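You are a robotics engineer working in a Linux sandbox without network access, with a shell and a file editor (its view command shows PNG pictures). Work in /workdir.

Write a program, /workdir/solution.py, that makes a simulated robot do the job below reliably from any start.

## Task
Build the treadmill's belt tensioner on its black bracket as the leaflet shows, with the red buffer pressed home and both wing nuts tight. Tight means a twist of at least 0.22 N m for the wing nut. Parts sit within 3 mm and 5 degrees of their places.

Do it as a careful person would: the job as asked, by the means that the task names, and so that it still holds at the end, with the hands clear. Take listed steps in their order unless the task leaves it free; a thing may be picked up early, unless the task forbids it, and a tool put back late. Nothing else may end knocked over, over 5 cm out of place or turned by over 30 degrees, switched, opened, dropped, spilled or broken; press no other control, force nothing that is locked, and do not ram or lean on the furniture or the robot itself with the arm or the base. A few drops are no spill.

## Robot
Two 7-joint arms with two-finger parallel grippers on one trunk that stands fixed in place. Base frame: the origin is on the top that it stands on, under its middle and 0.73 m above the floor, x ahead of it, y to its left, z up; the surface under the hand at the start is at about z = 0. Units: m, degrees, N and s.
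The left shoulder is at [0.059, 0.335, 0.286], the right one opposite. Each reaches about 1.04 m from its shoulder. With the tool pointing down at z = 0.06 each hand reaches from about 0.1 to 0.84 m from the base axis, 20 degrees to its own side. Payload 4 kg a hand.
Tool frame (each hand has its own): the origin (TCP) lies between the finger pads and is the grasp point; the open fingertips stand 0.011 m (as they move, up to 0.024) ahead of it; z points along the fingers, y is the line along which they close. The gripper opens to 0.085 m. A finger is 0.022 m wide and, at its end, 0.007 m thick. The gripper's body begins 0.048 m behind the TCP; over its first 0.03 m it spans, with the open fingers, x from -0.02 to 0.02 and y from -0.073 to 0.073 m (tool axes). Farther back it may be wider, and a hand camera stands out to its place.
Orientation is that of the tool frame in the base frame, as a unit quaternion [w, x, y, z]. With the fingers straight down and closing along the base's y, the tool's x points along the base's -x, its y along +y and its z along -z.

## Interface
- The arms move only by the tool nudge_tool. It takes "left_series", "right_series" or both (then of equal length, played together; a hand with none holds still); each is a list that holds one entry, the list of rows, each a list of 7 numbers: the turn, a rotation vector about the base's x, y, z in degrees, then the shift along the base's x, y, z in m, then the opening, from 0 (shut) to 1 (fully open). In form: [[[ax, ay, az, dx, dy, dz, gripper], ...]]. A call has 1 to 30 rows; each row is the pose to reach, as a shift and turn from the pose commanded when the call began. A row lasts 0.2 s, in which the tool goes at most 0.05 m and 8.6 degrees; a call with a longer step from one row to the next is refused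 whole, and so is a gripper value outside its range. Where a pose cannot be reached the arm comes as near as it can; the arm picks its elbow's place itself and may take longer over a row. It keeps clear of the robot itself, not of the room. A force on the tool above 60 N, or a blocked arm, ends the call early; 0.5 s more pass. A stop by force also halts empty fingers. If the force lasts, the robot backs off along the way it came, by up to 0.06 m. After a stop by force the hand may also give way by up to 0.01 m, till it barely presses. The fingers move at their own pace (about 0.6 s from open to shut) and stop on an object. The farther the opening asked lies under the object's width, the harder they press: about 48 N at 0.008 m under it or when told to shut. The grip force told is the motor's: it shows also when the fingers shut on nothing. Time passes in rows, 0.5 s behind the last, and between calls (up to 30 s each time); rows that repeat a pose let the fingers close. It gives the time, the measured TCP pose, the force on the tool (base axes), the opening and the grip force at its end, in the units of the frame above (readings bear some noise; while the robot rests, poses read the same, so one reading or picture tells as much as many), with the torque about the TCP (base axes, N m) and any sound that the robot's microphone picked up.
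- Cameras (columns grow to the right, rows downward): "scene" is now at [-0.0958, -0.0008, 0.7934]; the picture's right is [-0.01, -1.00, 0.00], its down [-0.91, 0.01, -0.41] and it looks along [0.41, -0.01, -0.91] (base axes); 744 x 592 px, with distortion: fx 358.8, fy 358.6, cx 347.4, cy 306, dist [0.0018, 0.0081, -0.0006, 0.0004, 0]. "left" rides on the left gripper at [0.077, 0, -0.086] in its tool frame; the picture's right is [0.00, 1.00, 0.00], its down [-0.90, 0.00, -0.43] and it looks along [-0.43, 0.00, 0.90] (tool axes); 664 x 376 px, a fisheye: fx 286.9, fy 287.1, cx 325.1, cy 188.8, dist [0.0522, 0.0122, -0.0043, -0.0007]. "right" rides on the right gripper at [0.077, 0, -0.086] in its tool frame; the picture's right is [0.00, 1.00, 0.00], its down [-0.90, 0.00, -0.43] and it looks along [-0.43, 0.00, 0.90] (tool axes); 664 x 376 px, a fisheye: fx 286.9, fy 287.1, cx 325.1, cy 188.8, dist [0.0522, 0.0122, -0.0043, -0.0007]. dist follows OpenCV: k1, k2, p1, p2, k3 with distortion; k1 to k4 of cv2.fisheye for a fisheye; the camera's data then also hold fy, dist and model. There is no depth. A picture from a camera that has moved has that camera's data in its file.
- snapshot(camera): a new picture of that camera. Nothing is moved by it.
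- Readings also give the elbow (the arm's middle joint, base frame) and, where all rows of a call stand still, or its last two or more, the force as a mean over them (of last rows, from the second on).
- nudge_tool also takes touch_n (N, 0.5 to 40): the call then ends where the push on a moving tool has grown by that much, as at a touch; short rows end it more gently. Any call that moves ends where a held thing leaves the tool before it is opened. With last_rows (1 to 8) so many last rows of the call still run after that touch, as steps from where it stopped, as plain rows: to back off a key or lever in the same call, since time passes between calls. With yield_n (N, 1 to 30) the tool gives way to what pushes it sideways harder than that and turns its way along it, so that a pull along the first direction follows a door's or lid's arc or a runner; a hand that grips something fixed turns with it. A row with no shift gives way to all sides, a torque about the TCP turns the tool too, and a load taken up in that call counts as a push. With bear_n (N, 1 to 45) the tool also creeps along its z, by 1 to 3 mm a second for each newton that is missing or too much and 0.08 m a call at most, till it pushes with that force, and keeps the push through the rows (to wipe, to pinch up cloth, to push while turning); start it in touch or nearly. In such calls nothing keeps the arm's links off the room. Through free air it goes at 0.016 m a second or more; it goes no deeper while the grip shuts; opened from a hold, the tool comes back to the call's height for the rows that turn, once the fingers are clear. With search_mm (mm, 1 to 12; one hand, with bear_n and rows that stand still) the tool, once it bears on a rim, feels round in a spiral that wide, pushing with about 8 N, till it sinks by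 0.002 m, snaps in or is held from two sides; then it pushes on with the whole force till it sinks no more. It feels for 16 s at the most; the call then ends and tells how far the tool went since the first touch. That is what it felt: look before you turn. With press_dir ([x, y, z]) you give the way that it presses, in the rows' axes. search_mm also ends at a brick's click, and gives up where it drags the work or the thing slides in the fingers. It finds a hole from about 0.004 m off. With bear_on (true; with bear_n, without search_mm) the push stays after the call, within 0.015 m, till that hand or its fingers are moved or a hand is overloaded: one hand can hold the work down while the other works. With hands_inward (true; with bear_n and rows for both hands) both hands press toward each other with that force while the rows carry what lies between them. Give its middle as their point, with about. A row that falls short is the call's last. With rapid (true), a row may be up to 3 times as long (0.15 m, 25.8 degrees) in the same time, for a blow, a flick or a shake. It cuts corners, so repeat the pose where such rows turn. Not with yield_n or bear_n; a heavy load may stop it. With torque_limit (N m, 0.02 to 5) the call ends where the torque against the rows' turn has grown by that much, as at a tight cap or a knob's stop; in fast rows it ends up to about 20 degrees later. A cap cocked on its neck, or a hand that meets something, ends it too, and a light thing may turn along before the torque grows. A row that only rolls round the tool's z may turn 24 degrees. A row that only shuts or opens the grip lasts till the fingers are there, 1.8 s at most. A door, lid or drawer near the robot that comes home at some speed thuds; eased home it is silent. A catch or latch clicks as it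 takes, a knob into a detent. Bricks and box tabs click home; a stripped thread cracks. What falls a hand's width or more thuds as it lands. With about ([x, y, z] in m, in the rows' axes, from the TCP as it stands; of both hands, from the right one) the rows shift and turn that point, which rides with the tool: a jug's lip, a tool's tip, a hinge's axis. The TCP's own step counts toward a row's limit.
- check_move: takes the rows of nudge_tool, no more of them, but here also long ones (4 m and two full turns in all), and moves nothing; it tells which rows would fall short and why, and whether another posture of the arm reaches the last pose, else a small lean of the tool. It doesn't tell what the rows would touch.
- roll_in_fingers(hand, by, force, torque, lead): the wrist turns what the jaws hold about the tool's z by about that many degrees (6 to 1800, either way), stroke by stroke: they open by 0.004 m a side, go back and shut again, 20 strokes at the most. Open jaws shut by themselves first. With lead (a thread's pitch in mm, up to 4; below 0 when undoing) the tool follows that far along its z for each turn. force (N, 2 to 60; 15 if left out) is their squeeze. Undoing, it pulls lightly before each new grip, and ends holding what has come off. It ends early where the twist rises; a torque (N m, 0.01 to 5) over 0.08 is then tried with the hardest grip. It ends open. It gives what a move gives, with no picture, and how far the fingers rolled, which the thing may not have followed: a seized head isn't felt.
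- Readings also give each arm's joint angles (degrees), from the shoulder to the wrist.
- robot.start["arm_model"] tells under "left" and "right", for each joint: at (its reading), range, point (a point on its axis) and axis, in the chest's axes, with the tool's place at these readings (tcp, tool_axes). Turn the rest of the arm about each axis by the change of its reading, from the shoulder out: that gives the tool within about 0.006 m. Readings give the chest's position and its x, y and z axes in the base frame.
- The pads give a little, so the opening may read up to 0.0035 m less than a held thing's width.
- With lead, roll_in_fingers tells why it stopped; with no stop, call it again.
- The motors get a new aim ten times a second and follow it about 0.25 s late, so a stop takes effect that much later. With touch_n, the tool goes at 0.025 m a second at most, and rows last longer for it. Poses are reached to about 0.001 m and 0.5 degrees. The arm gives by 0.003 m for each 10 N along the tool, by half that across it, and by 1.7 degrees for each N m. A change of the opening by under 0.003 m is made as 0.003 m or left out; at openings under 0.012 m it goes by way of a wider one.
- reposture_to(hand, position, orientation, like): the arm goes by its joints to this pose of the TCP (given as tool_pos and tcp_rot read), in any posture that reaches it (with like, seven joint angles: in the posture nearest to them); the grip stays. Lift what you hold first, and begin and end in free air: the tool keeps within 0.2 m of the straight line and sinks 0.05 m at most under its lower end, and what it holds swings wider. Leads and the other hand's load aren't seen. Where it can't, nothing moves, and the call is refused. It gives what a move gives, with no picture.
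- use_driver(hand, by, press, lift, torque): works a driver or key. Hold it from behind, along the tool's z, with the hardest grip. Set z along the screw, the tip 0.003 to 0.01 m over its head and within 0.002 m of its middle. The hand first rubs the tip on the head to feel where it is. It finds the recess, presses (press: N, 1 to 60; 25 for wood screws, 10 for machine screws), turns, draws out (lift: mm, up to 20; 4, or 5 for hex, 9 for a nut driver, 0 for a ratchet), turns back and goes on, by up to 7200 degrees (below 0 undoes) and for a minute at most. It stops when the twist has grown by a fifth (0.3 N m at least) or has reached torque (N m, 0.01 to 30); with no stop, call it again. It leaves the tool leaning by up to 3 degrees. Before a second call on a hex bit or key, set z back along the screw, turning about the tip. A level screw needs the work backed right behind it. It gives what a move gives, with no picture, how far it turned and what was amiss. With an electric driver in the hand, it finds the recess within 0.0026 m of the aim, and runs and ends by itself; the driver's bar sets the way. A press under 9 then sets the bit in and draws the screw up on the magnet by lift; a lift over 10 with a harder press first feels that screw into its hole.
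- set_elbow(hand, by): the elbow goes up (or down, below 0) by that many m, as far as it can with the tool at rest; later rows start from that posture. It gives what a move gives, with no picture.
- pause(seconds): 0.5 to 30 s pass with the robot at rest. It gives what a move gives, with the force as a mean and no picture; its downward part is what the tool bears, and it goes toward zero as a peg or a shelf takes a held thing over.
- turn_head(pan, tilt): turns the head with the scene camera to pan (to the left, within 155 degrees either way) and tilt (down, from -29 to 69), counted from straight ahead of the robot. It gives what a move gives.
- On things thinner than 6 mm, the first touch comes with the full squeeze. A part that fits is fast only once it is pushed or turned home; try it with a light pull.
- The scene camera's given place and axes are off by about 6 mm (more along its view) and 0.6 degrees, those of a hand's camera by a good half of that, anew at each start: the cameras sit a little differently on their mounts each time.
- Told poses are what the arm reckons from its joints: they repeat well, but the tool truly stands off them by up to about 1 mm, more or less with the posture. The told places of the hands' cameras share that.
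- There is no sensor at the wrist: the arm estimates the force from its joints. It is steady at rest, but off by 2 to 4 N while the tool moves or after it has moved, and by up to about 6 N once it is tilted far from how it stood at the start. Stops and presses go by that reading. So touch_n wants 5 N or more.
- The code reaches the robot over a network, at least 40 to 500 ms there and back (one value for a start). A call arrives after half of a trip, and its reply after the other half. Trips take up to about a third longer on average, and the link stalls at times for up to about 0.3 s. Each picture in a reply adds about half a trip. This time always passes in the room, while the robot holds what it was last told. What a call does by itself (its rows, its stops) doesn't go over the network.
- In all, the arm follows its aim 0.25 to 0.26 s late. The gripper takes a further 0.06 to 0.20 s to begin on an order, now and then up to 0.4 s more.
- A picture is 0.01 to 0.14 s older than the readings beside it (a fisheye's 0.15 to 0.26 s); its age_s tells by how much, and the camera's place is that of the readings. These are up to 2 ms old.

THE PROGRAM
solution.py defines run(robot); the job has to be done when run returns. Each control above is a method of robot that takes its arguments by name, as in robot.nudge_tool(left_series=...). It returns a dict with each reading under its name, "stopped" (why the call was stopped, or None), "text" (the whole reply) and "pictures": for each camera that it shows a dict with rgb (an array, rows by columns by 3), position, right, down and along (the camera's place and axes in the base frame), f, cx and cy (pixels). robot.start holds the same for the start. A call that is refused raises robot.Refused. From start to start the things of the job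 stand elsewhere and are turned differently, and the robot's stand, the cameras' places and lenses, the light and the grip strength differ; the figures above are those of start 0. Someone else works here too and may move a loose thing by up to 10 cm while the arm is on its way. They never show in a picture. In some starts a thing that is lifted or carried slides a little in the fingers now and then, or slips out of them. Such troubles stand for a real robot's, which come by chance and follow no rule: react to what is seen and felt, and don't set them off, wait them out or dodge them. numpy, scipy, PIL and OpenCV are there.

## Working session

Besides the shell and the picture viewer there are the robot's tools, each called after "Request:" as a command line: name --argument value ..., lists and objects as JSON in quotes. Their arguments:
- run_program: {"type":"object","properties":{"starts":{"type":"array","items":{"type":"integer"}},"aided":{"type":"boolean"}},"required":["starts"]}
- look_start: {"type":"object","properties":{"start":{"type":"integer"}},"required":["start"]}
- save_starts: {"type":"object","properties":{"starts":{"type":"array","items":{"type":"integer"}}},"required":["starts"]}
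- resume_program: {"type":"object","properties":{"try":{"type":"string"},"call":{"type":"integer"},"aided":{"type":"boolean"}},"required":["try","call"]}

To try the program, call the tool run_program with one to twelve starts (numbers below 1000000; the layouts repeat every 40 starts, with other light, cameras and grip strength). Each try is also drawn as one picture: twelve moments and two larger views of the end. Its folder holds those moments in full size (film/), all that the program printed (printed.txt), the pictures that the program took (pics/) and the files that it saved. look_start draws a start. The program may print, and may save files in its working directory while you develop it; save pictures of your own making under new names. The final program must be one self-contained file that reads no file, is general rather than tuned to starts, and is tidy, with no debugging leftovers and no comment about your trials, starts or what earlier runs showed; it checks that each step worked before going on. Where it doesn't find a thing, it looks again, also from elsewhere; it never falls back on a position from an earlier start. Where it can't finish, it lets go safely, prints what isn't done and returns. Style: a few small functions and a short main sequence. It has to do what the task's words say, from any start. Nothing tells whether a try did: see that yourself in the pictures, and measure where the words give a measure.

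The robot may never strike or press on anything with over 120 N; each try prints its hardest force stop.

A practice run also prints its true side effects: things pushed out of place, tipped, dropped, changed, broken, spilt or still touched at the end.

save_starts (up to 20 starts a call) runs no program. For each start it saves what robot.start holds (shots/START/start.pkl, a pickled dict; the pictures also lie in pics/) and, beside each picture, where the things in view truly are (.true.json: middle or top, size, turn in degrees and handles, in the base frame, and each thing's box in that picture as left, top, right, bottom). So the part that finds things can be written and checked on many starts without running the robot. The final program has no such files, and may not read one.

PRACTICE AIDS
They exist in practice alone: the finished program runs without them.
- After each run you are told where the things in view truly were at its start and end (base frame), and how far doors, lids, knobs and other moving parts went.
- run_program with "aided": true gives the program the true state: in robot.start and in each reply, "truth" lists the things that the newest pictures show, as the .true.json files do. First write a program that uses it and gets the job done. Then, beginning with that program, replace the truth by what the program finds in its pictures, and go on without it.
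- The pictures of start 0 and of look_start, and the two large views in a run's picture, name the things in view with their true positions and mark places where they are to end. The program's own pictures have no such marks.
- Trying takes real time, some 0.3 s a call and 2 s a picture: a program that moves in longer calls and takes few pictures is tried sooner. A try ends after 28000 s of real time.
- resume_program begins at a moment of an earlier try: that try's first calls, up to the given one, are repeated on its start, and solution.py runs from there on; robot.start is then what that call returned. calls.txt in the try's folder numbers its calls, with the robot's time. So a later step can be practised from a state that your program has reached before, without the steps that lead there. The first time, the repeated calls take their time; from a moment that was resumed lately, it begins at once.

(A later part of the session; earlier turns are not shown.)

View /tmp/s.png

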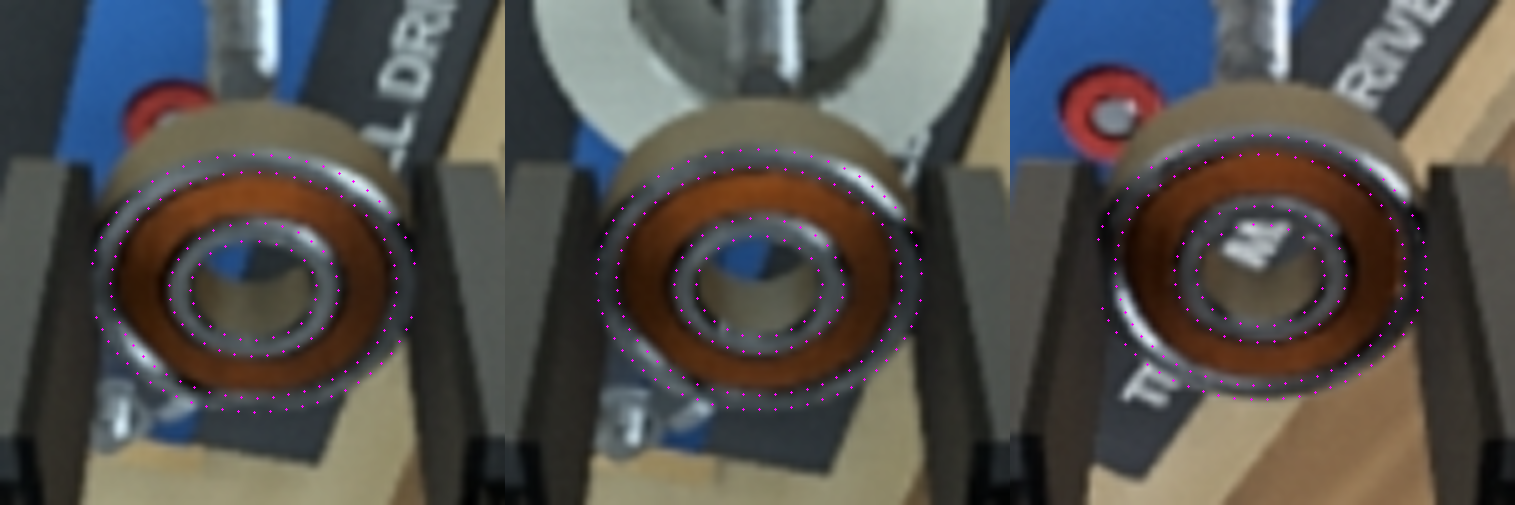

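```bash
cd /workdir && wc -l src/*.py solution.py && cat dev/build.sh
```

```text
   105 src/a_geom.py
   133 src/b_shapes.py
    26 src/c_parts.py
   109 src/d_view.py
    90 src/e_fit.py
    74 src/f_room.py
   177 src/g_hand.py
   183 src/h_find.py
   153 src/i_plan.py
   105 src/j_table.py
    97 src/k_take.py
   102 src/l_place.py
   148 src/m_fasten.py
    35 src/n_main.py
  1621 solution.py
  3158 total
#!/bin/bash
cd /workdir
python3 - "$@" <<'PY'
import sys, glob
parts = [open(f).read().strip('\n') for f in sorted(glob.glob('src/*.py'))]
core = '\n\n\n'.join(parts) + '\n'
open('dev/core.py', 'w').write(core)
open('solution.py', 'w').write(core + ''.join('\n\n' + open(f'dev/{t}.py').read() for t in sys.argv[1:]))
PY
python3 -m py_compile solution.py && wc -l solution.py
```

```bash
cd /workdir && export OMP_NUM_THREADS=1 && (time dev/py smoke.py 63) 2>&1 | tail -8; (time dev/py smoke.py 77) 2>&1 | tail -8
```

```text
fitted 12

real	0m35.832s
user	0m34.495s
sys	0m0.977s
fitted 12

real	0m51.565s
user	0m50.235s
sys	0m1.015s
```

```bash
cd /workdir && cat src/a_geom.py src/b_shapes.py src/c_parts.py src/d_view.py
```

```text
"""Builds the treadmill's belt tensioner on its bracket, in the order of the leaflet.

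Lengths are in mm and angles in degrees; a pose is a 4 x 4 matrix in the base frame. Parts are found by
fitting their shapes to the pictures of the hand cameras.
"""
import copy
from collections import namedtuple
from functools import cache, cached_property, reduce
from itertools import islice, pairwise, product

import cv2
import numpy as np
from scipy import ndimage
from scipy.spatial.transform import Rotation


class Trouble(Exception):
    """A step did not work out."""


# ------------------------------------------------------------------------------------------------ poses

def pose(shift=(0, 0, 0), turn=(0, 0, 0)):
    """The pose made of a shift and a rotation vector."""
    T = np.eye(4)
    T[:3, :3], T[:3, 3] = cv2.Rodrigues(np.radians(np.array(turn, float)))[0], shift
    return T


def rot_x(angle):
    return pose(turn=(angle, 0, 0))


def rot_y(angle):
    return pose(turn=(0, angle, 0))


def rot_z(angle):
    return pose(turn=(0, 0, angle))


def lifted(T, height):
    return pose((0, 0, height)) @ T


def placed(T, position):
    """The pose turned like T that stands at the given position."""
    T = T.copy()
    T[:3, 3] = position
    return T


def apply(T, points):
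    """The points as seen from outside a pose, or from outside each of a stack of poses."""
    shift = T[..., None, :3, 3] if np.ndim(points) > 1 else T[..., :3, 3]
    return np.asarray(points, float) @ np.swapaxes(T[..., :3, :3], -1, -2) + shift


def chain(*stacks):
    """All products of one pose out of each stack."""
    return reduce(lambda a, b: (a[:, None] @ b).reshape(-1, 4, 4), (np.reshape(stack, (-1, 4, 4)) for stack in stacks))


def dot(a, b):
    return (a * b).sum(-1)


def norm(v):
    return np.linalg.norm(v, axis=-1)


def unit(v):
    return v / (norm(v)[..., None] + 1e-9)


def angle_between(a, b):
    return np.degrees(np.arccos(np.clip(dot(unit(a), unit(b)), -1, 1)))


def lean_of(tools):
    return angle_between(tools[..., :3, 2], -UP)


def turn_of(R):
    return Rotation.from_matrix(R[:3, :3]).as_rotvec(degrees=True)


def heading(v):
    return np.degrees(np.arctan2(v[1], v[0]))


def wrap(angle):
    return (angle + 180) % 360 - 180


def swing(a, b):
    """The shortest rotation vector that takes direction a to direction b."""
    return unit(np.cross(a, b)) * angle_between(a, b)


inv = np.linalg.inv
UP = np.array([0.0, 0.0, 1.0])
DOWN = rot_y(180)
SIDEWAYS = pose(turn=120 * unit(np.ones(3)))

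# ----------------------------------------------------------------------------------------------- shapes

def line(a, b, spacing):
    """Points along a straight edge, and their tangents."""
    along = np.subtract(b, a, dtype=float)
    count = max(2, int(norm(along) / spacing))
    return a + (np.arange(count)[:, None] + 0.5) / count * along, np.tile(unit(along), (count, 1))


def circle(radius, z, spacing):
    angles = np.linspace(0, 2 * np.pi, max(12, int(2 * np.pi * radius / spacing)), endpoint=False)
    c, s = np.cos(angles), np.sin(angles)
    return np.c_[radius * c, radius * s, z + 0 * c], np.c_[-s, c, 0 * c]


def joined(edges, frame=np.eye(4)):
    points, tangents = (np.vstack(part) for part in zip(*edges))
    return apply(frame, points), tangents @ frame[:3, :3].T


class Cylinder:
    def __init__(self, radius, z0, z1, x=0, y=0):
        self.radius, self.z0, self.z1, self.frame = radius, z0, z1, pose((x, y, 0))
        self.corners = joined([circle(radius, z, radius / 4) for z in (z0, z1)], self.frame)[0]

    def distance(self, points):
        p = points - self.frame[:3, 3]
        return np.maximum(norm(p[..., :2]) - self.radius, np.maximum(self.z0 - p[..., 2], p[..., 2] - self.z1))

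    def span(self, points, rays):
        """How far along the rays from the points the solid begins and ends."""
        p, square = points - self.frame[:3, 3], (rays[:, :2] ** 2).sum(1) + 1e-9
        nearest = -(p[:, :2] * rays[:, :2]).sum(1) / square
        half = np.sqrt(np.maximum(nearest ** 2 - ((p[:, :2] ** 2).sum(1) - self.radius ** 2) / square, 0))
        ends = np.sort([(z - p[:, 2]) / (rays[:, 2] + 1e-9) for z in (self.z0, self.z1)], 0)
        return np.maximum(nearest - half, ends[0]), np.minimum(nearest + half, ends[1])

    def edges(self, eye, spacing):
        """Both rims, and the two lines that bound the mantle as seen from the eye."""
        edges = [circle(self.radius, z, spacing) for z in (self.z0, self.z1)]
        x, y, _ = eye - self.frame[:3, 3]
        if np.hypot(x, y) > self.radius:
            for side in (-1, 1):
                angle = np.arctan2(y, x) + side * np.arccos(self.radius / np.hypot(x, y))
                foot = self.radius * np.array([np.cos(angle), np.sin(angle), 0])
                edges.append(line(foot + self.z0 * UP, foot + self.z1 * UP, spacing))
        return joined(edges, self.frame)


class Prism:
    """A convex outline, given counterclockwise, drawn out from z0 to z1 of a frame."""

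    def __init__(self, outline, z0, z1, frame=np.eye(4)):
        self.low, self.high = (apply(frame, [(x, y, z) for x, y in outline]) for z in (z0, z1))
        self.corners = np.vstack([self.low, self.high])
        up = frame[:3, 2]
        self.normals = np.vstack([unit(np.cross(np.roll(self.low, -1, 0) - self.low, up)), -up, up])
        self.offsets = (self.normals * np.vstack([self.low, self.low[0], self.high[0]])).sum(1)
        self.lines = {}

    def distance(self, points):
        return (points @ self.normals.T - self.offsets).max(-1)

    def span(self, points, rays):
        slopes = rays @ self.normals.T + 1e-9
        crossings = (self.offsets - points @ self.normals.T) / slopes
        return np.where(slopes < 0, crossings, -1e9).max(1), np.where(slopes > 0, crossings, 1e9).min(1)

    def edges(self, eye, spacing):
        if spacing not in self.lines:
            ends = [*zip(self.low, np.roll(self.low, -1, 0)), *zip(self.high, np.roll(self.high, -1, 0))]
            ends += zip(self.low, self.high) if len(self.low) == 4 else []
            self.lines[spacing] = joined([line(a, b, spacing) for a, b in ends])
        return self.lines[spacing]


def box(x0, x1, y0, y1, z0, z1, frame=np.eye(4)):
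    return Prism([(x0, y0), (x1, y0), (x1, y1), (x0, y1)], z0, z1, frame)


class Shape:
    """Solids less their bores. Marks are circles (radius, z) on the surface; sides that mirror show no edges."""

    def __init__(self, solids, bores=(), marks=(), spacing=1.5, mirrors=False):
        self.solids, self.bores, self.marks, self.spacing, self.mirrors = solids, bores, marks, spacing, mirrors
        self.corners = np.vstack([solid.corners for solid in solids])
        self.middle = (self.corners.min(0) + self.corners.max(0)) / 2
        self.radius = norm(self.corners - self.middle).max()

    def distance(self, points):
        return np.min([solid.distance(points) for solid in self.solids], 0)

    @cached_property
    def points(self):
        """Points spread through the whole shape."""
        lattice = np.array(list(product(*np.linspace(self.corners.min(0), self.corners.max(0), 12).T)))
        return np.vstack([self.corners[::2], lattice[self.distance(lattice) < 0.1]])

    def hides(self, points, eye):
        """Which of the points cannot be seen from the eye."""
        rays = unit(eye - points)
        hollows, through = [bore.span(points, rays) for bore in self.bores], 0
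        for solid in self.solids:
            begin, end = solid.span(points, rays)
            begin, end = np.maximum(begin, 0), np.minimum(end, norm(eye - points))
            through = through + np.maximum(end - begin, 0)
            for a, b in hollows:
                through = through - np.maximum(np.minimum(end, b) - np.maximum(begin, a), 0)
        return through > 0.3

    def edges(self, eye):
        """The points of the edges that can be seen from the eye, and their tangents."""
        points, tangents = joined([solid.edges(eye, self.spacing) for solid in (*self.solids, *self.bores)]
                                  + [circle(radius, z, self.spacing) for radius, z in self.marks])
        keep = ~self.hides(points, eye)
        for bore in self.bores:
            keep &= bore.distance(points) > -0.1
        if self.mirrors and abs(unit(eye - self.middle)[2]) > 0.5:
            keep &= (points - self.middle)[:, 2] * np.sign((eye - self.middle)[2]) > self.middle[2] - 0.1
        return points[keep], tangents[keep]


class Group:
    """Placed shapes that move as one, taken in the frame of a pose."""

    def __init__(self, things, frame):
        self.members = [(shape, inv(frame) @ T) for shape, T in things]
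        self.middle = self.members[0][0].middle

    def edges(self, eye):
        points, tangents = joined([joined([shape.edges(apply(inv(T), eye))], T) for shape, T in self.members])
        keep = ~np.any([shape.hides(apply(inv(T), points), apply(inv(T), eye)) for shape, T in self.members], 0)
        return points[keep], tangents[keep]
# ------------------------------------------------------------------------------------------------ parts

WING = [(7.3, 1.7), (12, 3.4), (19.6, 11.2), (19.1, 17.6), (17.2, 20), (11.6, 19.3), (7.3, 11.3)]
SHAPES = {
    "bush": Shape([Cylinder(14.7, 0, 8), Cylinder(8.8, 8, 21.6)], [Cylinder(5.5, 0, 21.6)]),
    "buffer": Shape([Cylinder(12.9, 0, 7), Cylinder(7.8, 7, 22.3)], [Cylinder(4.3, 0, 22.3)]),
    "arm": Shape([box(-20, 115, -18, 18, 0, 12), Cylinder(5, 12, 52, x=95), Cylinder(4, 52, 74, x=95)],
                 [Cylinder(9.6, 0, 12), Cylinder(8.65, 0, 12, x=50)], spacing=2.5),
    "washer": Shape([Cylinder(12, 0, 4)], [Cylinder(4.8, 0, 4)], mirrors=True),
    "nut": Shape([Cylinder(8, 0, 10)] + [Prism(WING, -1.75, 1.75, rot_z(a) @ rot_x(90)) for a in (0, 180)],
                 [Cylinder(4.5, 0, 10)], spacing=1.2),
    "spacer": Shape([Cylinder(9, 0, 12)], [Cylinder(5.7, 0, 12)], spacing=1.2),
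    "bearing": Shape([Cylinder(14.5, 0, 9)], [Cylinder(5.6, 0, 9)], list(product((7.5, 12.7), (0, 9))), mirrors=True),
    "pulley": Shape([Cylinder(27.5, 0, 2.5), Cylinder(24, 2.5, 25.5), Cylinder(27.5, 25.5, 28)],
                    [Cylinder(15.5, 0, 9), Cylinder(8, 9, 19), Cylinder(15.5, 19, 28)], spacing=2.5),
    "guide": Shape([box(-9, 9, -36, 36, 0, 62)], [Cylinder(3.4, 0, 26, y=y) for y in (-24, 24)], spacing=2.5),
    "bracket": Shape([Cylinder(5, 0, 20), Cylinder(4, 20, 43), Cylinder(4, 0, 21, x=50), box(85.5, 110.5, -15, 15, 0, 8),
                      Cylinder(3, 0, 25, x=138, y=24), Cylinder(3, 0, 25, x=138, y=-24)]),
}
FREE_MIDDLE = (55, 130, 0)
PLATE = Shape([box(-40, 150, -50, 50, -8, 0)], spacing=5)
BOARD = Shape([box(-265, 375, -70, 240, -17, -8), *(box(x - 4, x + 4, 30, 70, -8, 0) for x in (-100, -200)),
               *(box(7.5, 102.5, y - 5, y + 5, -8, -2) for y in (-56, 56)),
               *(box(x - 5, x + 5, -25, 25, -8, -2) for x in (-46, 156)),
               *(Cylinder(radius, z0, z1, x, y) for x, y in ((-95, 130), (200, 130), (275, 135), (275, -30), (210, -30))
                 for radius, z0, z1 in ((8, -8, 0), (3.5, 0, 4)))], spacing=5)
# --------------------------------------------------------------------------------------------- pictures

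MOUNT = pose((76.8, 0, -85.6), (0, -25.48, 0)) @ rot_z(90)
OPEN = 85.3


def fingertip(gap):
    """How far the fingertips stand ahead of the TCP."""
    return np.sqrt(57.1 ** 2 - (gap / 2 - 4.9) ** 2) - 32.7


def fingers(gap):
    """The shape of the fingers, as far as they are in their camera's way."""
    y, z = gap / 2, fingertip(gap)
    outlines = [(12, [(y - 0.5, z + 1), (y - 0.5, z - 38), (y + 9.5, z - 38), (y + 9.5, z + 1)]),
                (15, [(y + 4, z - 8), (y + 4, z - 58), (y + 34, z - 58), (y + 30, z - 44), (y + 14, z - 8)]),
                (21, [(y + 10, z - 37), (y + 1, z - 40), (5, -76), (60, -90), (y + 32, z - 50)])]
    return Shape([Prism(outline, -half, half, rot_z(a) @ SIDEWAYS) for half, outline in outlines for a in (0, 180)])


class View:
    """A picture of a hand's fisheye camera, with that hand's pose and the things that may block its sight."""

    def __init__(self, picture, gap, mount=MOUNT):
        told = pose(np.multiply(picture["position"], 1000))
        told[:3, :3] = Rotation.from_matrix(np.c_[picture["right"], picture["down"], picture["along"]]).as_matrix()
        self.tool, self.mount = told @ inv(MOUNT), mount
        self.blockers = [(fingers(gap), self.tool)]
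        self.rgb = picture["rgb"].astype(np.float32) / 255
        self.balance = np.float32(0.7 / np.percentile(self.rgb.max(2), 80))
        self.focal = np.array([picture["f"], picture["fy"]])
        self.centre = np.array([picture["cx"], picture["cy"]]) - 0.5
        self.bend = np.r_[picture["dist"][::-1], 1]

    def from_hand(self):
        """The same picture, placed in the tool frame."""
        view = copy.copy(self)
        view.tool, view.blockers = np.eye(4), [(shape, inv(self.tool) @ T) for shape, T in self.blockers]
        return view

    def among(self, things):
        """The same picture, with more things that may block its sight."""
        view = copy.copy(self)
        view.blockers = self.blockers + list(things)
        return view

    @property
    def eye(self):
        return apply(self.tool, self.mount[:3, 3])

    def project(self, points):
        p = (points - self.eye) @ (self.tool @ self.mount)[:3, :3]
        off = norm(p[..., :2]) + 1e-9
        angle = np.minimum(np.arctan2(off, p[..., 2]), 1.5)
        return p[..., :2] * (angle * np.polyval(self.bend, angle ** 2) / off)[..., None] * self.focal + self.centre

    def slopes(self, points):
        """By how many pixels each point moves for a mm along x, y and z."""
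        return self.project(points[..., None, :] + np.eye(3)) - self.project(points)[..., None, :]

    def shows(self, points):
        pixels = self.project(points)
        seen = (pixels > 3).all(1) & (pixels < np.subtract(self.rgb.shape[1::-1], 4)).all(1)
        seen &= norm(pixels - self.centre) < 1.1 * self.focal[0]
        for shape, T in self.blockers:
            centre = apply(T, shape.middle) - self.eye
            behind = seen & (norm(np.cross(unit(points - self.eye), centre)) < shape.radius)
            if behind.any():
                seen[behind] = ~shape.hides(apply(inv(T), points[behind]), apply(inv(T), self.eye))
        return seen

    def colours(self, points):
        """The picture's colours where the points lie."""
        return cv2.remap(self.rgb, np.float32(self.project(points)[None]), None, cv2.INTER_LINEAR)[0]

    def unblocked(self):
        """Which pixels show something other than the blockers."""
        mask = np.ones(self.rgb.shape[:2], np.uint8)
        for shape, T in self.blockers:
            for solid in shape.solids:
                cv2.fillConvexPoly(mask, cv2.convexHull(np.int32(self.project(apply(T, solid.corners)) + 0.5)), 0)
        return cv2.erode(mask, np.ones((3, 3)), borderValue=0)

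    def outline(self, shape, T):
        """The edge points of a shape that should show, their pixels, and the normals to the edges there."""
        points, tangents = joined([shape.edges(apply(inv(T), self.eye))], T)
        seen = self.shows(points)
        pixels = self.project(points[seen])
        along = unit(self.project(points[seen] + 0.1 * tangents[seen]) - pixels)
        return points[seen], pixels, np.c_[-along[:, 1], along[:, 0]]

    def nearest_edges(self, pixels, normals, width):
        """How far along each normal the picture's best edge lies, and how clear it is (0 to 1)."""
        steps = np.arange(-int(2 * width) - 3, int(2 * width) + 4) / 2
        across, aside = pixels[:, None] + normals[:, None] * steps[:, None], normals[:, None, ::-1] * (-1, 1)
        profile = sum(cv2.remap(self.rgb, np.float32(across + k * aside), None, cv2.INTER_CUBIC) for k in (-1, 0, 1))
        slope, steps = norm(profile[:, 4:] + profile[:, 3:-1] - profile[:, 1:-3] - profile[:, :-4]) / 6, steps[3:-3]
        before, here, after = slope[:, :-2], slope[:, 1:-1], slope[:, 2:]
        merit = np.sqrt(here) * (here >= np.maximum(before, after)) * np.exp(-(steps / width) ** 2)
        best = np.arange(len(pixels)), merit.argmax(1)
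        fine = 0.25 * (before - after)[best] / np.minimum((before - 2 * here + after)[best], -1e-6)
        return steps[best[1]] + fine.clip(-0.5, 0.5), np.clip(here[best] / 0.1 - 0.2, 0, 1) * (merit[best] > 0)

    @cached_property
    def edge_maps(self):
        """For eight directions, how clear an edge across that direction each pixel is."""
        dx, dy = (cv2.Sobel(cv2.GaussianBlur(self.rgb, (0, 0), 0.7), -1, *order) / 4 for order in ((1, 0), (0, 1)))
        slopes = np.array([norm(dx * np.cos(a) + dy * np.sin(a)) for a in np.pi / 8 * np.arange(8)], np.float32)
        return np.maximum(slopes - 1.3 * np.roll(slopes, 4, 0) - 0.008, 0) / (slopes + 0.04)
```

```bash
cd /workdir && cat src/e_fit.py src/f_room.py src/g_hand.py
```

```text
# ---------------------------------------------------------------------------------------------- fitting

FREE, LEVEL = (20, 20, 2, 20, 20, 20), (20, 20, 2, 0.02, 0.02, 20)


def refine(shape, start, views, spread=FREE, widths=(4, 3, 2, 2, 1.5, 1.5)):
    """Moves a shape till its edges lie on those of the pictures; the spread says how far it may shift and turn."""
    T, moved, stiffness = start, np.zeros(6), np.diag(1 / np.square(spread))
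    for width in widths:
        middle, rows = apply(T, shape.middle), []
        for view in views:
            points, pixels, normals = view.outline(shape, T)
            if len(points):
                pull = (view.slopes(points) * normals[:, None]).sum(2)
                rows.append(np.c_[pull, np.radians(np.cross(points - middle, pull)),
                                  np.transpose(view.nearest_edges(pixels, normals, width))])
        if not rows:
            break
        slopes, offsets, clarity = (np.squeeze(part) for part in np.hsplit(np.vstack(rows), [6, 7]))
        step = np.zeros(6)
        for _ in range(4):
            weighted = slopes.T * clarity / (1 + (3 * (offsets - slopes @ step) / width) ** 2) / 2
            step = np.linalg.solve(weighted @ slopes + stiffness, weighted @ offsets - stiffness @ moved)
        T, moved = pose(middle + step[:3], step[3:]) @ pose(-middle) @ T, moved + step
    return T


def agreement(shape, T, views):
    """The share of a shape's edges that the pictures show where they should be."""
    hits = [np.zeros(5)]
    for view in views:
        _, pixels, normals = view.outline(shape, T)
        if len(pixels):
            offsets, clarity = view.nearest_edges(pixels, normals, 2)
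            hits.append(np.minimum(2 * clarity, 1) * np.exp(-(offsets / 1.2) ** 2))
    return np.concatenate(hits).mean()


class OpenFingers:
    """Edges of the open gripper that its camera sees, in the tool frame."""

    middle = MOUNT[:3, 3]
    lines = [(10.8, 50.2, 8.7, 10.1, 43.75, 9.7), (7.8, 42.65, 11.45, -4.9, 42.65, 11.45),
             (-10.6, 42.65, 6, -10.65, 42.65, -24.5), (7.5, 55.8, -10.1, 7.55, 55.8, -21.4),
             (7.9, 66.3, -33.2, 7.9, 61.1, -31.3), (17.3, 29.15, -48.95, 17.5, 23.75, -55.3),
             (10.75, 13.3, -48.15, 11.35, 7.75, -48.45), (11.35, 49.2, 1, 11.5, 49.05, -22.8),
             (11.5, 43.9, 9.5, 11.6, 43.9, -22.6), (11.9, 49.8, -26.65, 11.45, 46.1, -26.1)]

    def edges(self, eye):
        return joined([line(*np.reshape(ends, (2, 3)) * (1, side, 1), 1) for ends in self.lines for side in (-1, 1)])


def shift_scores(view, shape, T, shifts, maps):
    """How well the edges of a shape meet those of a picture, for each of many small shifts of its pose."""
    points, pixels, normals = view.outline(shape, T)
    if len(points) < 10:
        return np.zeros(len(shifts))
    some = np.linspace(0, len(points) - 1, min(len(points), 120)).astype(int)
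    ways = np.round(np.arctan2(normals[some, 1], normals[some, 0]) * 8 / np.pi).astype(int) % 8
    moves = np.round(shifts @ view.slopes(points.mean(0))).astype(int)
    low, high = moves.min(0), moves.max(0) + 1
    width, height = high - low
    corners = np.clip(np.round(pixels[some]).astype(int) + low + 64, 0, np.subtract(maps.shape[:0:-1], high - low))
    scores = sum(maps[way, y:y + height, x:x + width] for way, (x, y) in zip(ways, corners))
    return scores[moves[:, 1] - low[1], moves[:, 0] - low[0]] / len(some)


def scan(shape, guesses, views, reach, blur, spread=FREE, keep=5):
    """Shifts each guessed pose about within reach, refines the best ones and gives the one that agrees most."""
    step = max(0.5, max(reach) / 14)
    shifts = np.array(list(product(*(step * np.arange(-int(r / step), int(r / step) + 1) for r in reach))))
    maps = [np.pad(ndimage.gaussian_filter(view.edge_maps, (0, blur, blur)), ((0, 0), (64, 64), (64, 64)))
            for view in views]
    ranked = []
    for T in guesses:
        scores = sum(shift_scores(view, shape, T, shifts, m) for view, m in zip(views, maps))
        ranked.append((scores.max(), pose(shifts[scores.argmax()]) @ T))
    ranked.sort(key=lambda entry: -entry[0])
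    fits = [refine(shape, T, views, spread, (3 * blur, 2 * blur, 3, 2, 2, 1.5, 1.5)) for _, T in ranked[:keep]]
    return max(((T, agreement(shape, T, views)) for T in fits), key=lambda entry: entry[1])


def find_mount(views):
    """How a camera truly sits on its hand, from where it sees the open finger pads."""
    views = [view.from_hand() for view in views]
    for view in views:
        view.blockers = []
    guesses = [pose((x, 0, z)) for x in range(-9, 10, 3) for z in range(-14, 15)]
    seen, _ = scan(OpenFingers(), guesses, views, (2, 8, 0), 1, (4, 3, 4, 0.25, 0.25, 0.25))
    return inv(seen) @ MOUNT
# -------------------------------------------------------------------------------------------- free space

PLAY = 14
BEHIND = Shape([Prism([(250, -17), (450, -17), (450, 255), (345, 255)], -400, 105, SIDEWAYS),  # the leaflet
                box(105, 700, 300, 450, -17, 30)])
TRUNK = Shape([Cylinder(52, 0, 62), box(-120, 65, -30, 30, 0, 122), Cylinder(24, 0, 900),
               *(solid for y in (335, -335) for solid in (Cylinder(54, 0, 900, 59, y), box(5, 59, y - 36, y + 36, 0, 110)))])


def plate_points(outline, levels, spacing):
    """Points over a plate of each finger, from its outline (y, z) and some levels of x."""
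    rim = np.vstack([np.linspace(a, b, 2 + int(norm(np.subtract(b, a)) / spacing)) for a, b in pairwise(outline)])
    return np.array([(x, side * y, z) for x in levels for side in (-1, 1) for y, z in np.unique(rim, axis=0)])


@cache
def hull(gap):
    """Points over the fingers, and over the rest of the hand with its wrist and camera, in the tool frame."""
    y, z = gap / 2, fingertip(gap)
    pads = plate_points([(y, z - 37), (y, z), (y + 8, z), (y + 8, z - 20)], np.linspace(-11, 11, 5), 5)
    knuckles = plate_points([(y + 14, z - 20), (y + 14, z - 32), (y + 26, z - 43), (y + 26, z - 55)], (-9, 0, 9), 6)
    links = plate_points([(0, -50), (13, -50), (y + 7, z - 39), (y + 26, z - 50), (68, -80)], (-19, 0, 19), 12)
    camera = list(product((58, 80, 102), np.linspace(-50, 50, 7), (-80, -120)))
    rings = [circle(38 if depth < 130 else 47, -depth, 15)[0] for depth in range(65, 360, 20)]
    return np.vstack([pads, knuckles]), np.vstack([links, camera, *rings])


def closing_fingers(width):
    """Points over the way that the fingers go as they close on a thing, short of the thing itself."""
    return np.vstack([hull(gap)[0] + (fingertip(width) - fingertip(gap)) * UP for gap in (width + 10, min(width + PLAY, OPEN))])


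class Relief:
    """How high things stand at each place of the table, on a grid of 1 mm."""

    corner, size = np.array([-300, -950]), (1200, 1900)

    def __init__(self, things, ground=None):
        self.heights = ground.heights.copy() if ground else np.zeros(self.size, np.float32)
        self.widened = {}
        for shape, T in things:
            for solid in shape.solids:
                cells = self.cells(apply(T, solid.corners))
                area = tuple(slice(axis.min(), axis.max() + 1) for axis in cells)
                feet = np.moveaxis(np.mgrid[area], 0, -1).reshape(-1, 2) + self.corner
                begin, end = solid.span(apply(inv(T), np.c_[feet, 0 * feet[:, 0]]), T[2:3, :3])
                tops = np.where(end > begin, end, 0).reshape(self.heights[area].shape)
                self.heights[area] = np.maximum(self.heights[area], tops)

    def cells(self, points):
        return tuple((points[..., k] - self.corner[k] + 0.5).astype(int).clip(0, self.size[k] - 1) for k in (0, 1))

    def room(self, poses, points, margin):
        """For each pose, how far its points stay above everything that stands within a margin around them."""
        if margin not in self.widened:
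            disc = cv2.getStructuringElement(cv2.MORPH_ELLIPSE, (2 * margin + 1,) * 2)
            self.widened[margin] = cv2.dilate(self.heights, disc)
        points = apply(np.asarray(poses), points)
        return (points[..., 2] - self.widened[margin][self.cells(points)]).min(-1)

    def crowding(self, tools, width):
        """For each pose of a hand that grips or lets go, a cost for being close to things; infinite if it touches."""
        near, far = closing_fingers(width), hull(width)[1]
        costs = np.where(self.room(tools, near, 2) > 0, 0, np.inf)
        free = np.isfinite(costs)
        tools = tools[free]
        around = self.room(tools, far, 14)
        costs[free] = (np.where((self.room(tools, far, 7) > 3) & (around > -150), 0, np.inf) + 6 * (around < 12)
                       + 6 * (self.room(tools, near, 4) < 0) + 2 * (self.room(tools, near, 7) < 0))
        return costs

    def is_well_clear(self, tools, points, margin=14):
        """Whether the points of a hand keep a good distance, also from things that may have been moved."""
        return (self.room(tools, points, margin) > 15) & (apply(np.asarray(tools), points)[..., 2].min(-1) > 95)
# ------------------------------------------------------------------------------------------------ hands

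UPPER_ARM, FOREARM, WRIST = 421.0, 314.0, 309.5
NOTHING = np.zeros((0, 3))


def between(a, b, share):
    return placed(pose(turn=share * turn_of(b @ inv(a))) @ a, a[:3, 3] + share * (b[:3, 3] - a[:3, 3]))


def in_rows(goals, step=48):
    """Poses that lead straight from goal to goal, by at most a step in each row."""
    poses = []
    for a, b in pairwise(goals):
        count = 1 + int(max(norm((b - a)[:3, 3]) / step, norm(turn_of(b @ inv(a))) / 8.4))
        poses += [between(a, b, (k + 1) / count) for k in range(count)]
    return poses


def lean_and_yaw(tool):
    lean = swing(-UP, tool[:3, 2])
    return lean, heading(-(pose(turn=-lean) @ tool)[:2, 0])


def upright_tool(x, y, z, yaw=180):
    return pose((x, y, z)) @ rot_z(yaw) @ DOWN


class Hand:
    """One arm with its gripper and camera. It keeps track of the pose that was commanded last."""

    def __init__(self, robot, name):
        self.robot, self.name = robot, name
        self.side = 1 if name == "left" else -1
        self.shoulder = 1000 * np.add(robot.start["chest position"], robot.start["arm_model"][name]["point"][1])
        self.home, self.rest = upright_tool(340, 130 * self.side, 180), upright_tool(300, 700 * self.side, 350)
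        self.mount, self.opening, self.load, self.heard = MOUNT, OPEN, NOTHING, ""
        self.read(robot.start)
        self.aim = self.pose

    def read(self, reply):
        self.pose = pose(np.multiply(reply[self.name + "_tool_pos"], 1000),
                         Rotation.from_quat(np.roll(reply[self.name + "_tcp_rot"], -1)).as_rotvec(degrees=True))
        self.force = np.array(reply[self.name + "_contact_force"])
        self.torque = np.array(reply[self.name + "_wrist_torque"])
        self.gap = 1000 * reply[self.name + "_finger_gap"]
        self.is_holding = reply[self.name + "_finger_force"] > 2.5
        self.heard += reply.get("heard") or ""
        self.joints = reply[self.name + "_joint angles"]
        return reply["stopped"] or ("out of reach" if "out of reach" in reply["text"] else None)

    def series(self, poses):
        """The rows for a run of poses, counted from the aim."""
        rows, last = [], np.zeros(3)
        for T in poses:
            turn = turn_of(T @ inv(self.aim))
            last = turn - 360 * unit(turn) if norm(turn - last) > 180 else turn
            rows.append(np.r_[last, (T - self.aim)[:3, 3] / 1000, self.opening / OPEN].tolist())
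        return {self.name + "_series": [rows]}

    def order(self, control, **arguments):
        """Has the robot do something. Tells why it stopped short, if it did."""
        try:
            return self.read(control(**arguments))
        except self.robot.Refused as refusal:
            raise Trouble(f"the {self.name} arm cannot do as asked: {refusal}") from refusal

    def play(self, poses, **options):
        """Goes through the poses, a row each. Tells why it stopped short, if it did."""
        for first in range(0, len(poses), 30):
            rows = poses[first:first + 30]
            stopped = self.order(self.robot.nudge_tool, **self.series(rows), **options)
            if stopped and "line" in stopped:
                way = unit((rows[-1] - self.aim)[:3, 3])
                self.aim = pose(way * (way @ (self.pose - self.aim)[:3, 3])) @ self.aim
            else:
                self.aim = self.pose if stopped else rows[-1]
            if stopped:
                return stopped
        return None

    def move(self, *goals, step=48, rest=0, opening=None, **options):
        self.opening = self.opening if opening is None else min(opening, OPEN)
        poses = in_rows([self.aim, *goals], step) or [self.aim]
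        return self.play(poses + poses[-1:] * rest, **options)

    def height_over(self, T):
        return self.pose[2, 3] - T[2, 3]

    def let_go(self, width, rise=30):
        self.move(opening=width + PLAY, rest=1)
        self.load = NOTHING
        self.move(lifted(self.aim, rise), step=15)

    def set_down(self):
        """Lowers what it still holds till that touches something, and lets go of it there."""
        if len(self.load) and self.is_holding:
            self.move(lifted(self.aim, -apply(self.aim, self.load)[:, 2].min()), step=4, touch_n=7)
            self.let_go(self.gap)
        self.load = NOTHING

    def look(self):
        return View(self.robot.snapshot(camera=self.name)["pictures"][self.name], self.gap, self.mount)

    def straighten(self):
        """Goes to its place of rest in the usual posture: elbow up, and the wrist in the middle of its range."""
        self.move(lifted(self.aim, max(0, 350 - self.aim[2, 3])))
        stopped = self.order(self.robot.reposture_to, hand=self.name, position=(self.rest[:3, 3] / 1000).tolist(),
                             orientation=np.roll(Rotation.from_matrix(self.rest[:3, :3]).as_quat(), 1).tolist(),
                             like=[-heading(self.rest[:3, 3] - self.shoulder), 20, 0, 80, 0, 80, 0])
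        self.aim = self.pose if stopped else self.rest

    def is_twisted(self):
        return self.joints[1] < 0 or abs(self.joints[2]) > 65

    def posture(self, tools):
        """With the elbow up: the wrist's distance from the shoulder, its bend and its roll."""
        ahead, outward = tools[..., :3, 2], tools[..., :3, 0]
        span = tools[..., :3, 3] - WRIST * ahead - self.shoulder
        length, along = norm(span)[..., None], unit(span)
        to_elbow = (UPPER_ARM ** 2 - FOREARM ** 2 + length ** 2) / (2 * length)
        rise = np.sqrt(np.maximum(UPPER_ARM ** 2 - to_elbow ** 2, 0))
        forearm = unit(span - to_elbow * along - rise * unit(UP - along * along[..., 2:]))
        back = unit(np.cross(forearm, np.cross(UP, along)))
        back = back - (dot(back, ahead) / (1.001 + dot(forearm, ahead)))[..., None] * (forearm + ahead)
        roll = np.arctan2(dot(np.cross(back, outward), ahead), dot(back, outward))
        return length[..., 0], angle_between(forearm, ahead), np.degrees(roll)

    def strain(self, tools):
        """For each pose, a cost for being awkward to reach; infinite where it is out of reach."""
        length, bend, roll = self.posture(tools)
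        cost = (roll / 55) ** 2 + np.maximum(abs(length - 470) - 160, 0) / 8 + np.maximum(bend - 90, 0) / 3
        reached = (length > 256) & (length < 712) & (bend < 110) & (abs(roll) < 140)
        return np.where(reached, cost + lean_of(tools) / 8 + (lean_of(tools) / 14) ** 2, np.inf)

    def points(self):
        return np.vstack([*hull(round(self.gap)), *hull(round(self.opening)), self.load])

    def arc(self, start, goal, height):
        """Poses that lead up to a height, round the arm's own foot and down to the goal."""
        ends = [lifted(T, max(0, height - apply(T, self.points())[:, 2].min())) for T in (start, goal)]
        (lean0, yaw0), (lean1, yaw1) = (lean_and_yaw(T) for T in ends)
        wrists = [apply(T, (0, 0, -WRIST)) - self.shoulder for T in ends]
        roll0, roll1 = self.posture(np.array(ends))[2]
        expected = wrap(heading(wrists[1]) - heading(wrists[0])) - (roll1 - roll0)
        yaw = expected + wrap(yaw1 - yaw0 - expected)
        nearest = min(290, *(norm(wrist[:2]) for wrist in wrists))
        poses = [ends[0]]
        for share in np.linspace(0, 1, 2 + int(max(norm(wrists[1] - wrists[0]) / 140, abs(yaw) / 50)))[1:-1]:
            T = pose(turn=lean0 + share * (lean1 - lean0)) @ rot_z(yaw0 + share * yaw) @ DOWN
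            wrist = wrists[0] + share * (wrists[1] - wrists[0])
            wrist[:2] *= max(1, nearest / norm(wrist[:2]))
            x, y, _ = self.shoulder + wrist + WRIST * T[:3, 2]
            poses.append(placed(T, (x, y, ends[0][2, 3] + share * (ends[1][2, 3] - ends[0][2, 3]))))
        return poses + [ends[1], goal]

    def routes(self, start, goal, relief):
        """Yields ways to the goal that pass well above everything: straight ones first, then by way of home."""
        for margin, stops, height in product((14, 4), ([], [self.home]), (105, 135, 190, 280)):
            poses = [T for a, b in pairwise([start, *stops, goal]) for T in self.arc(a, b, height)]
            if relief.is_well_clear(in_rows(poses[:-1]), self.points(), margin).all():
                yield poses

    def can_follow(self, poses):
        try:
            return "short" not in self.robot.check_move(**self.series(poses))["text"]
        except self.robot.Refused:
            return False

    def travel(self, goal, relief, then=()):
        """Goes to the goal, if it can get there and on through the poses that follow."""
        for poses in islice(self.routes(self.aim, goal, relief), 5):
            if self.can_follow([*poses, *then]):
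                if self.move(*poses, rest=2):
                    raise Trouble(f"the {self.name} hand was stopped on its way")
                return True
        return False
```

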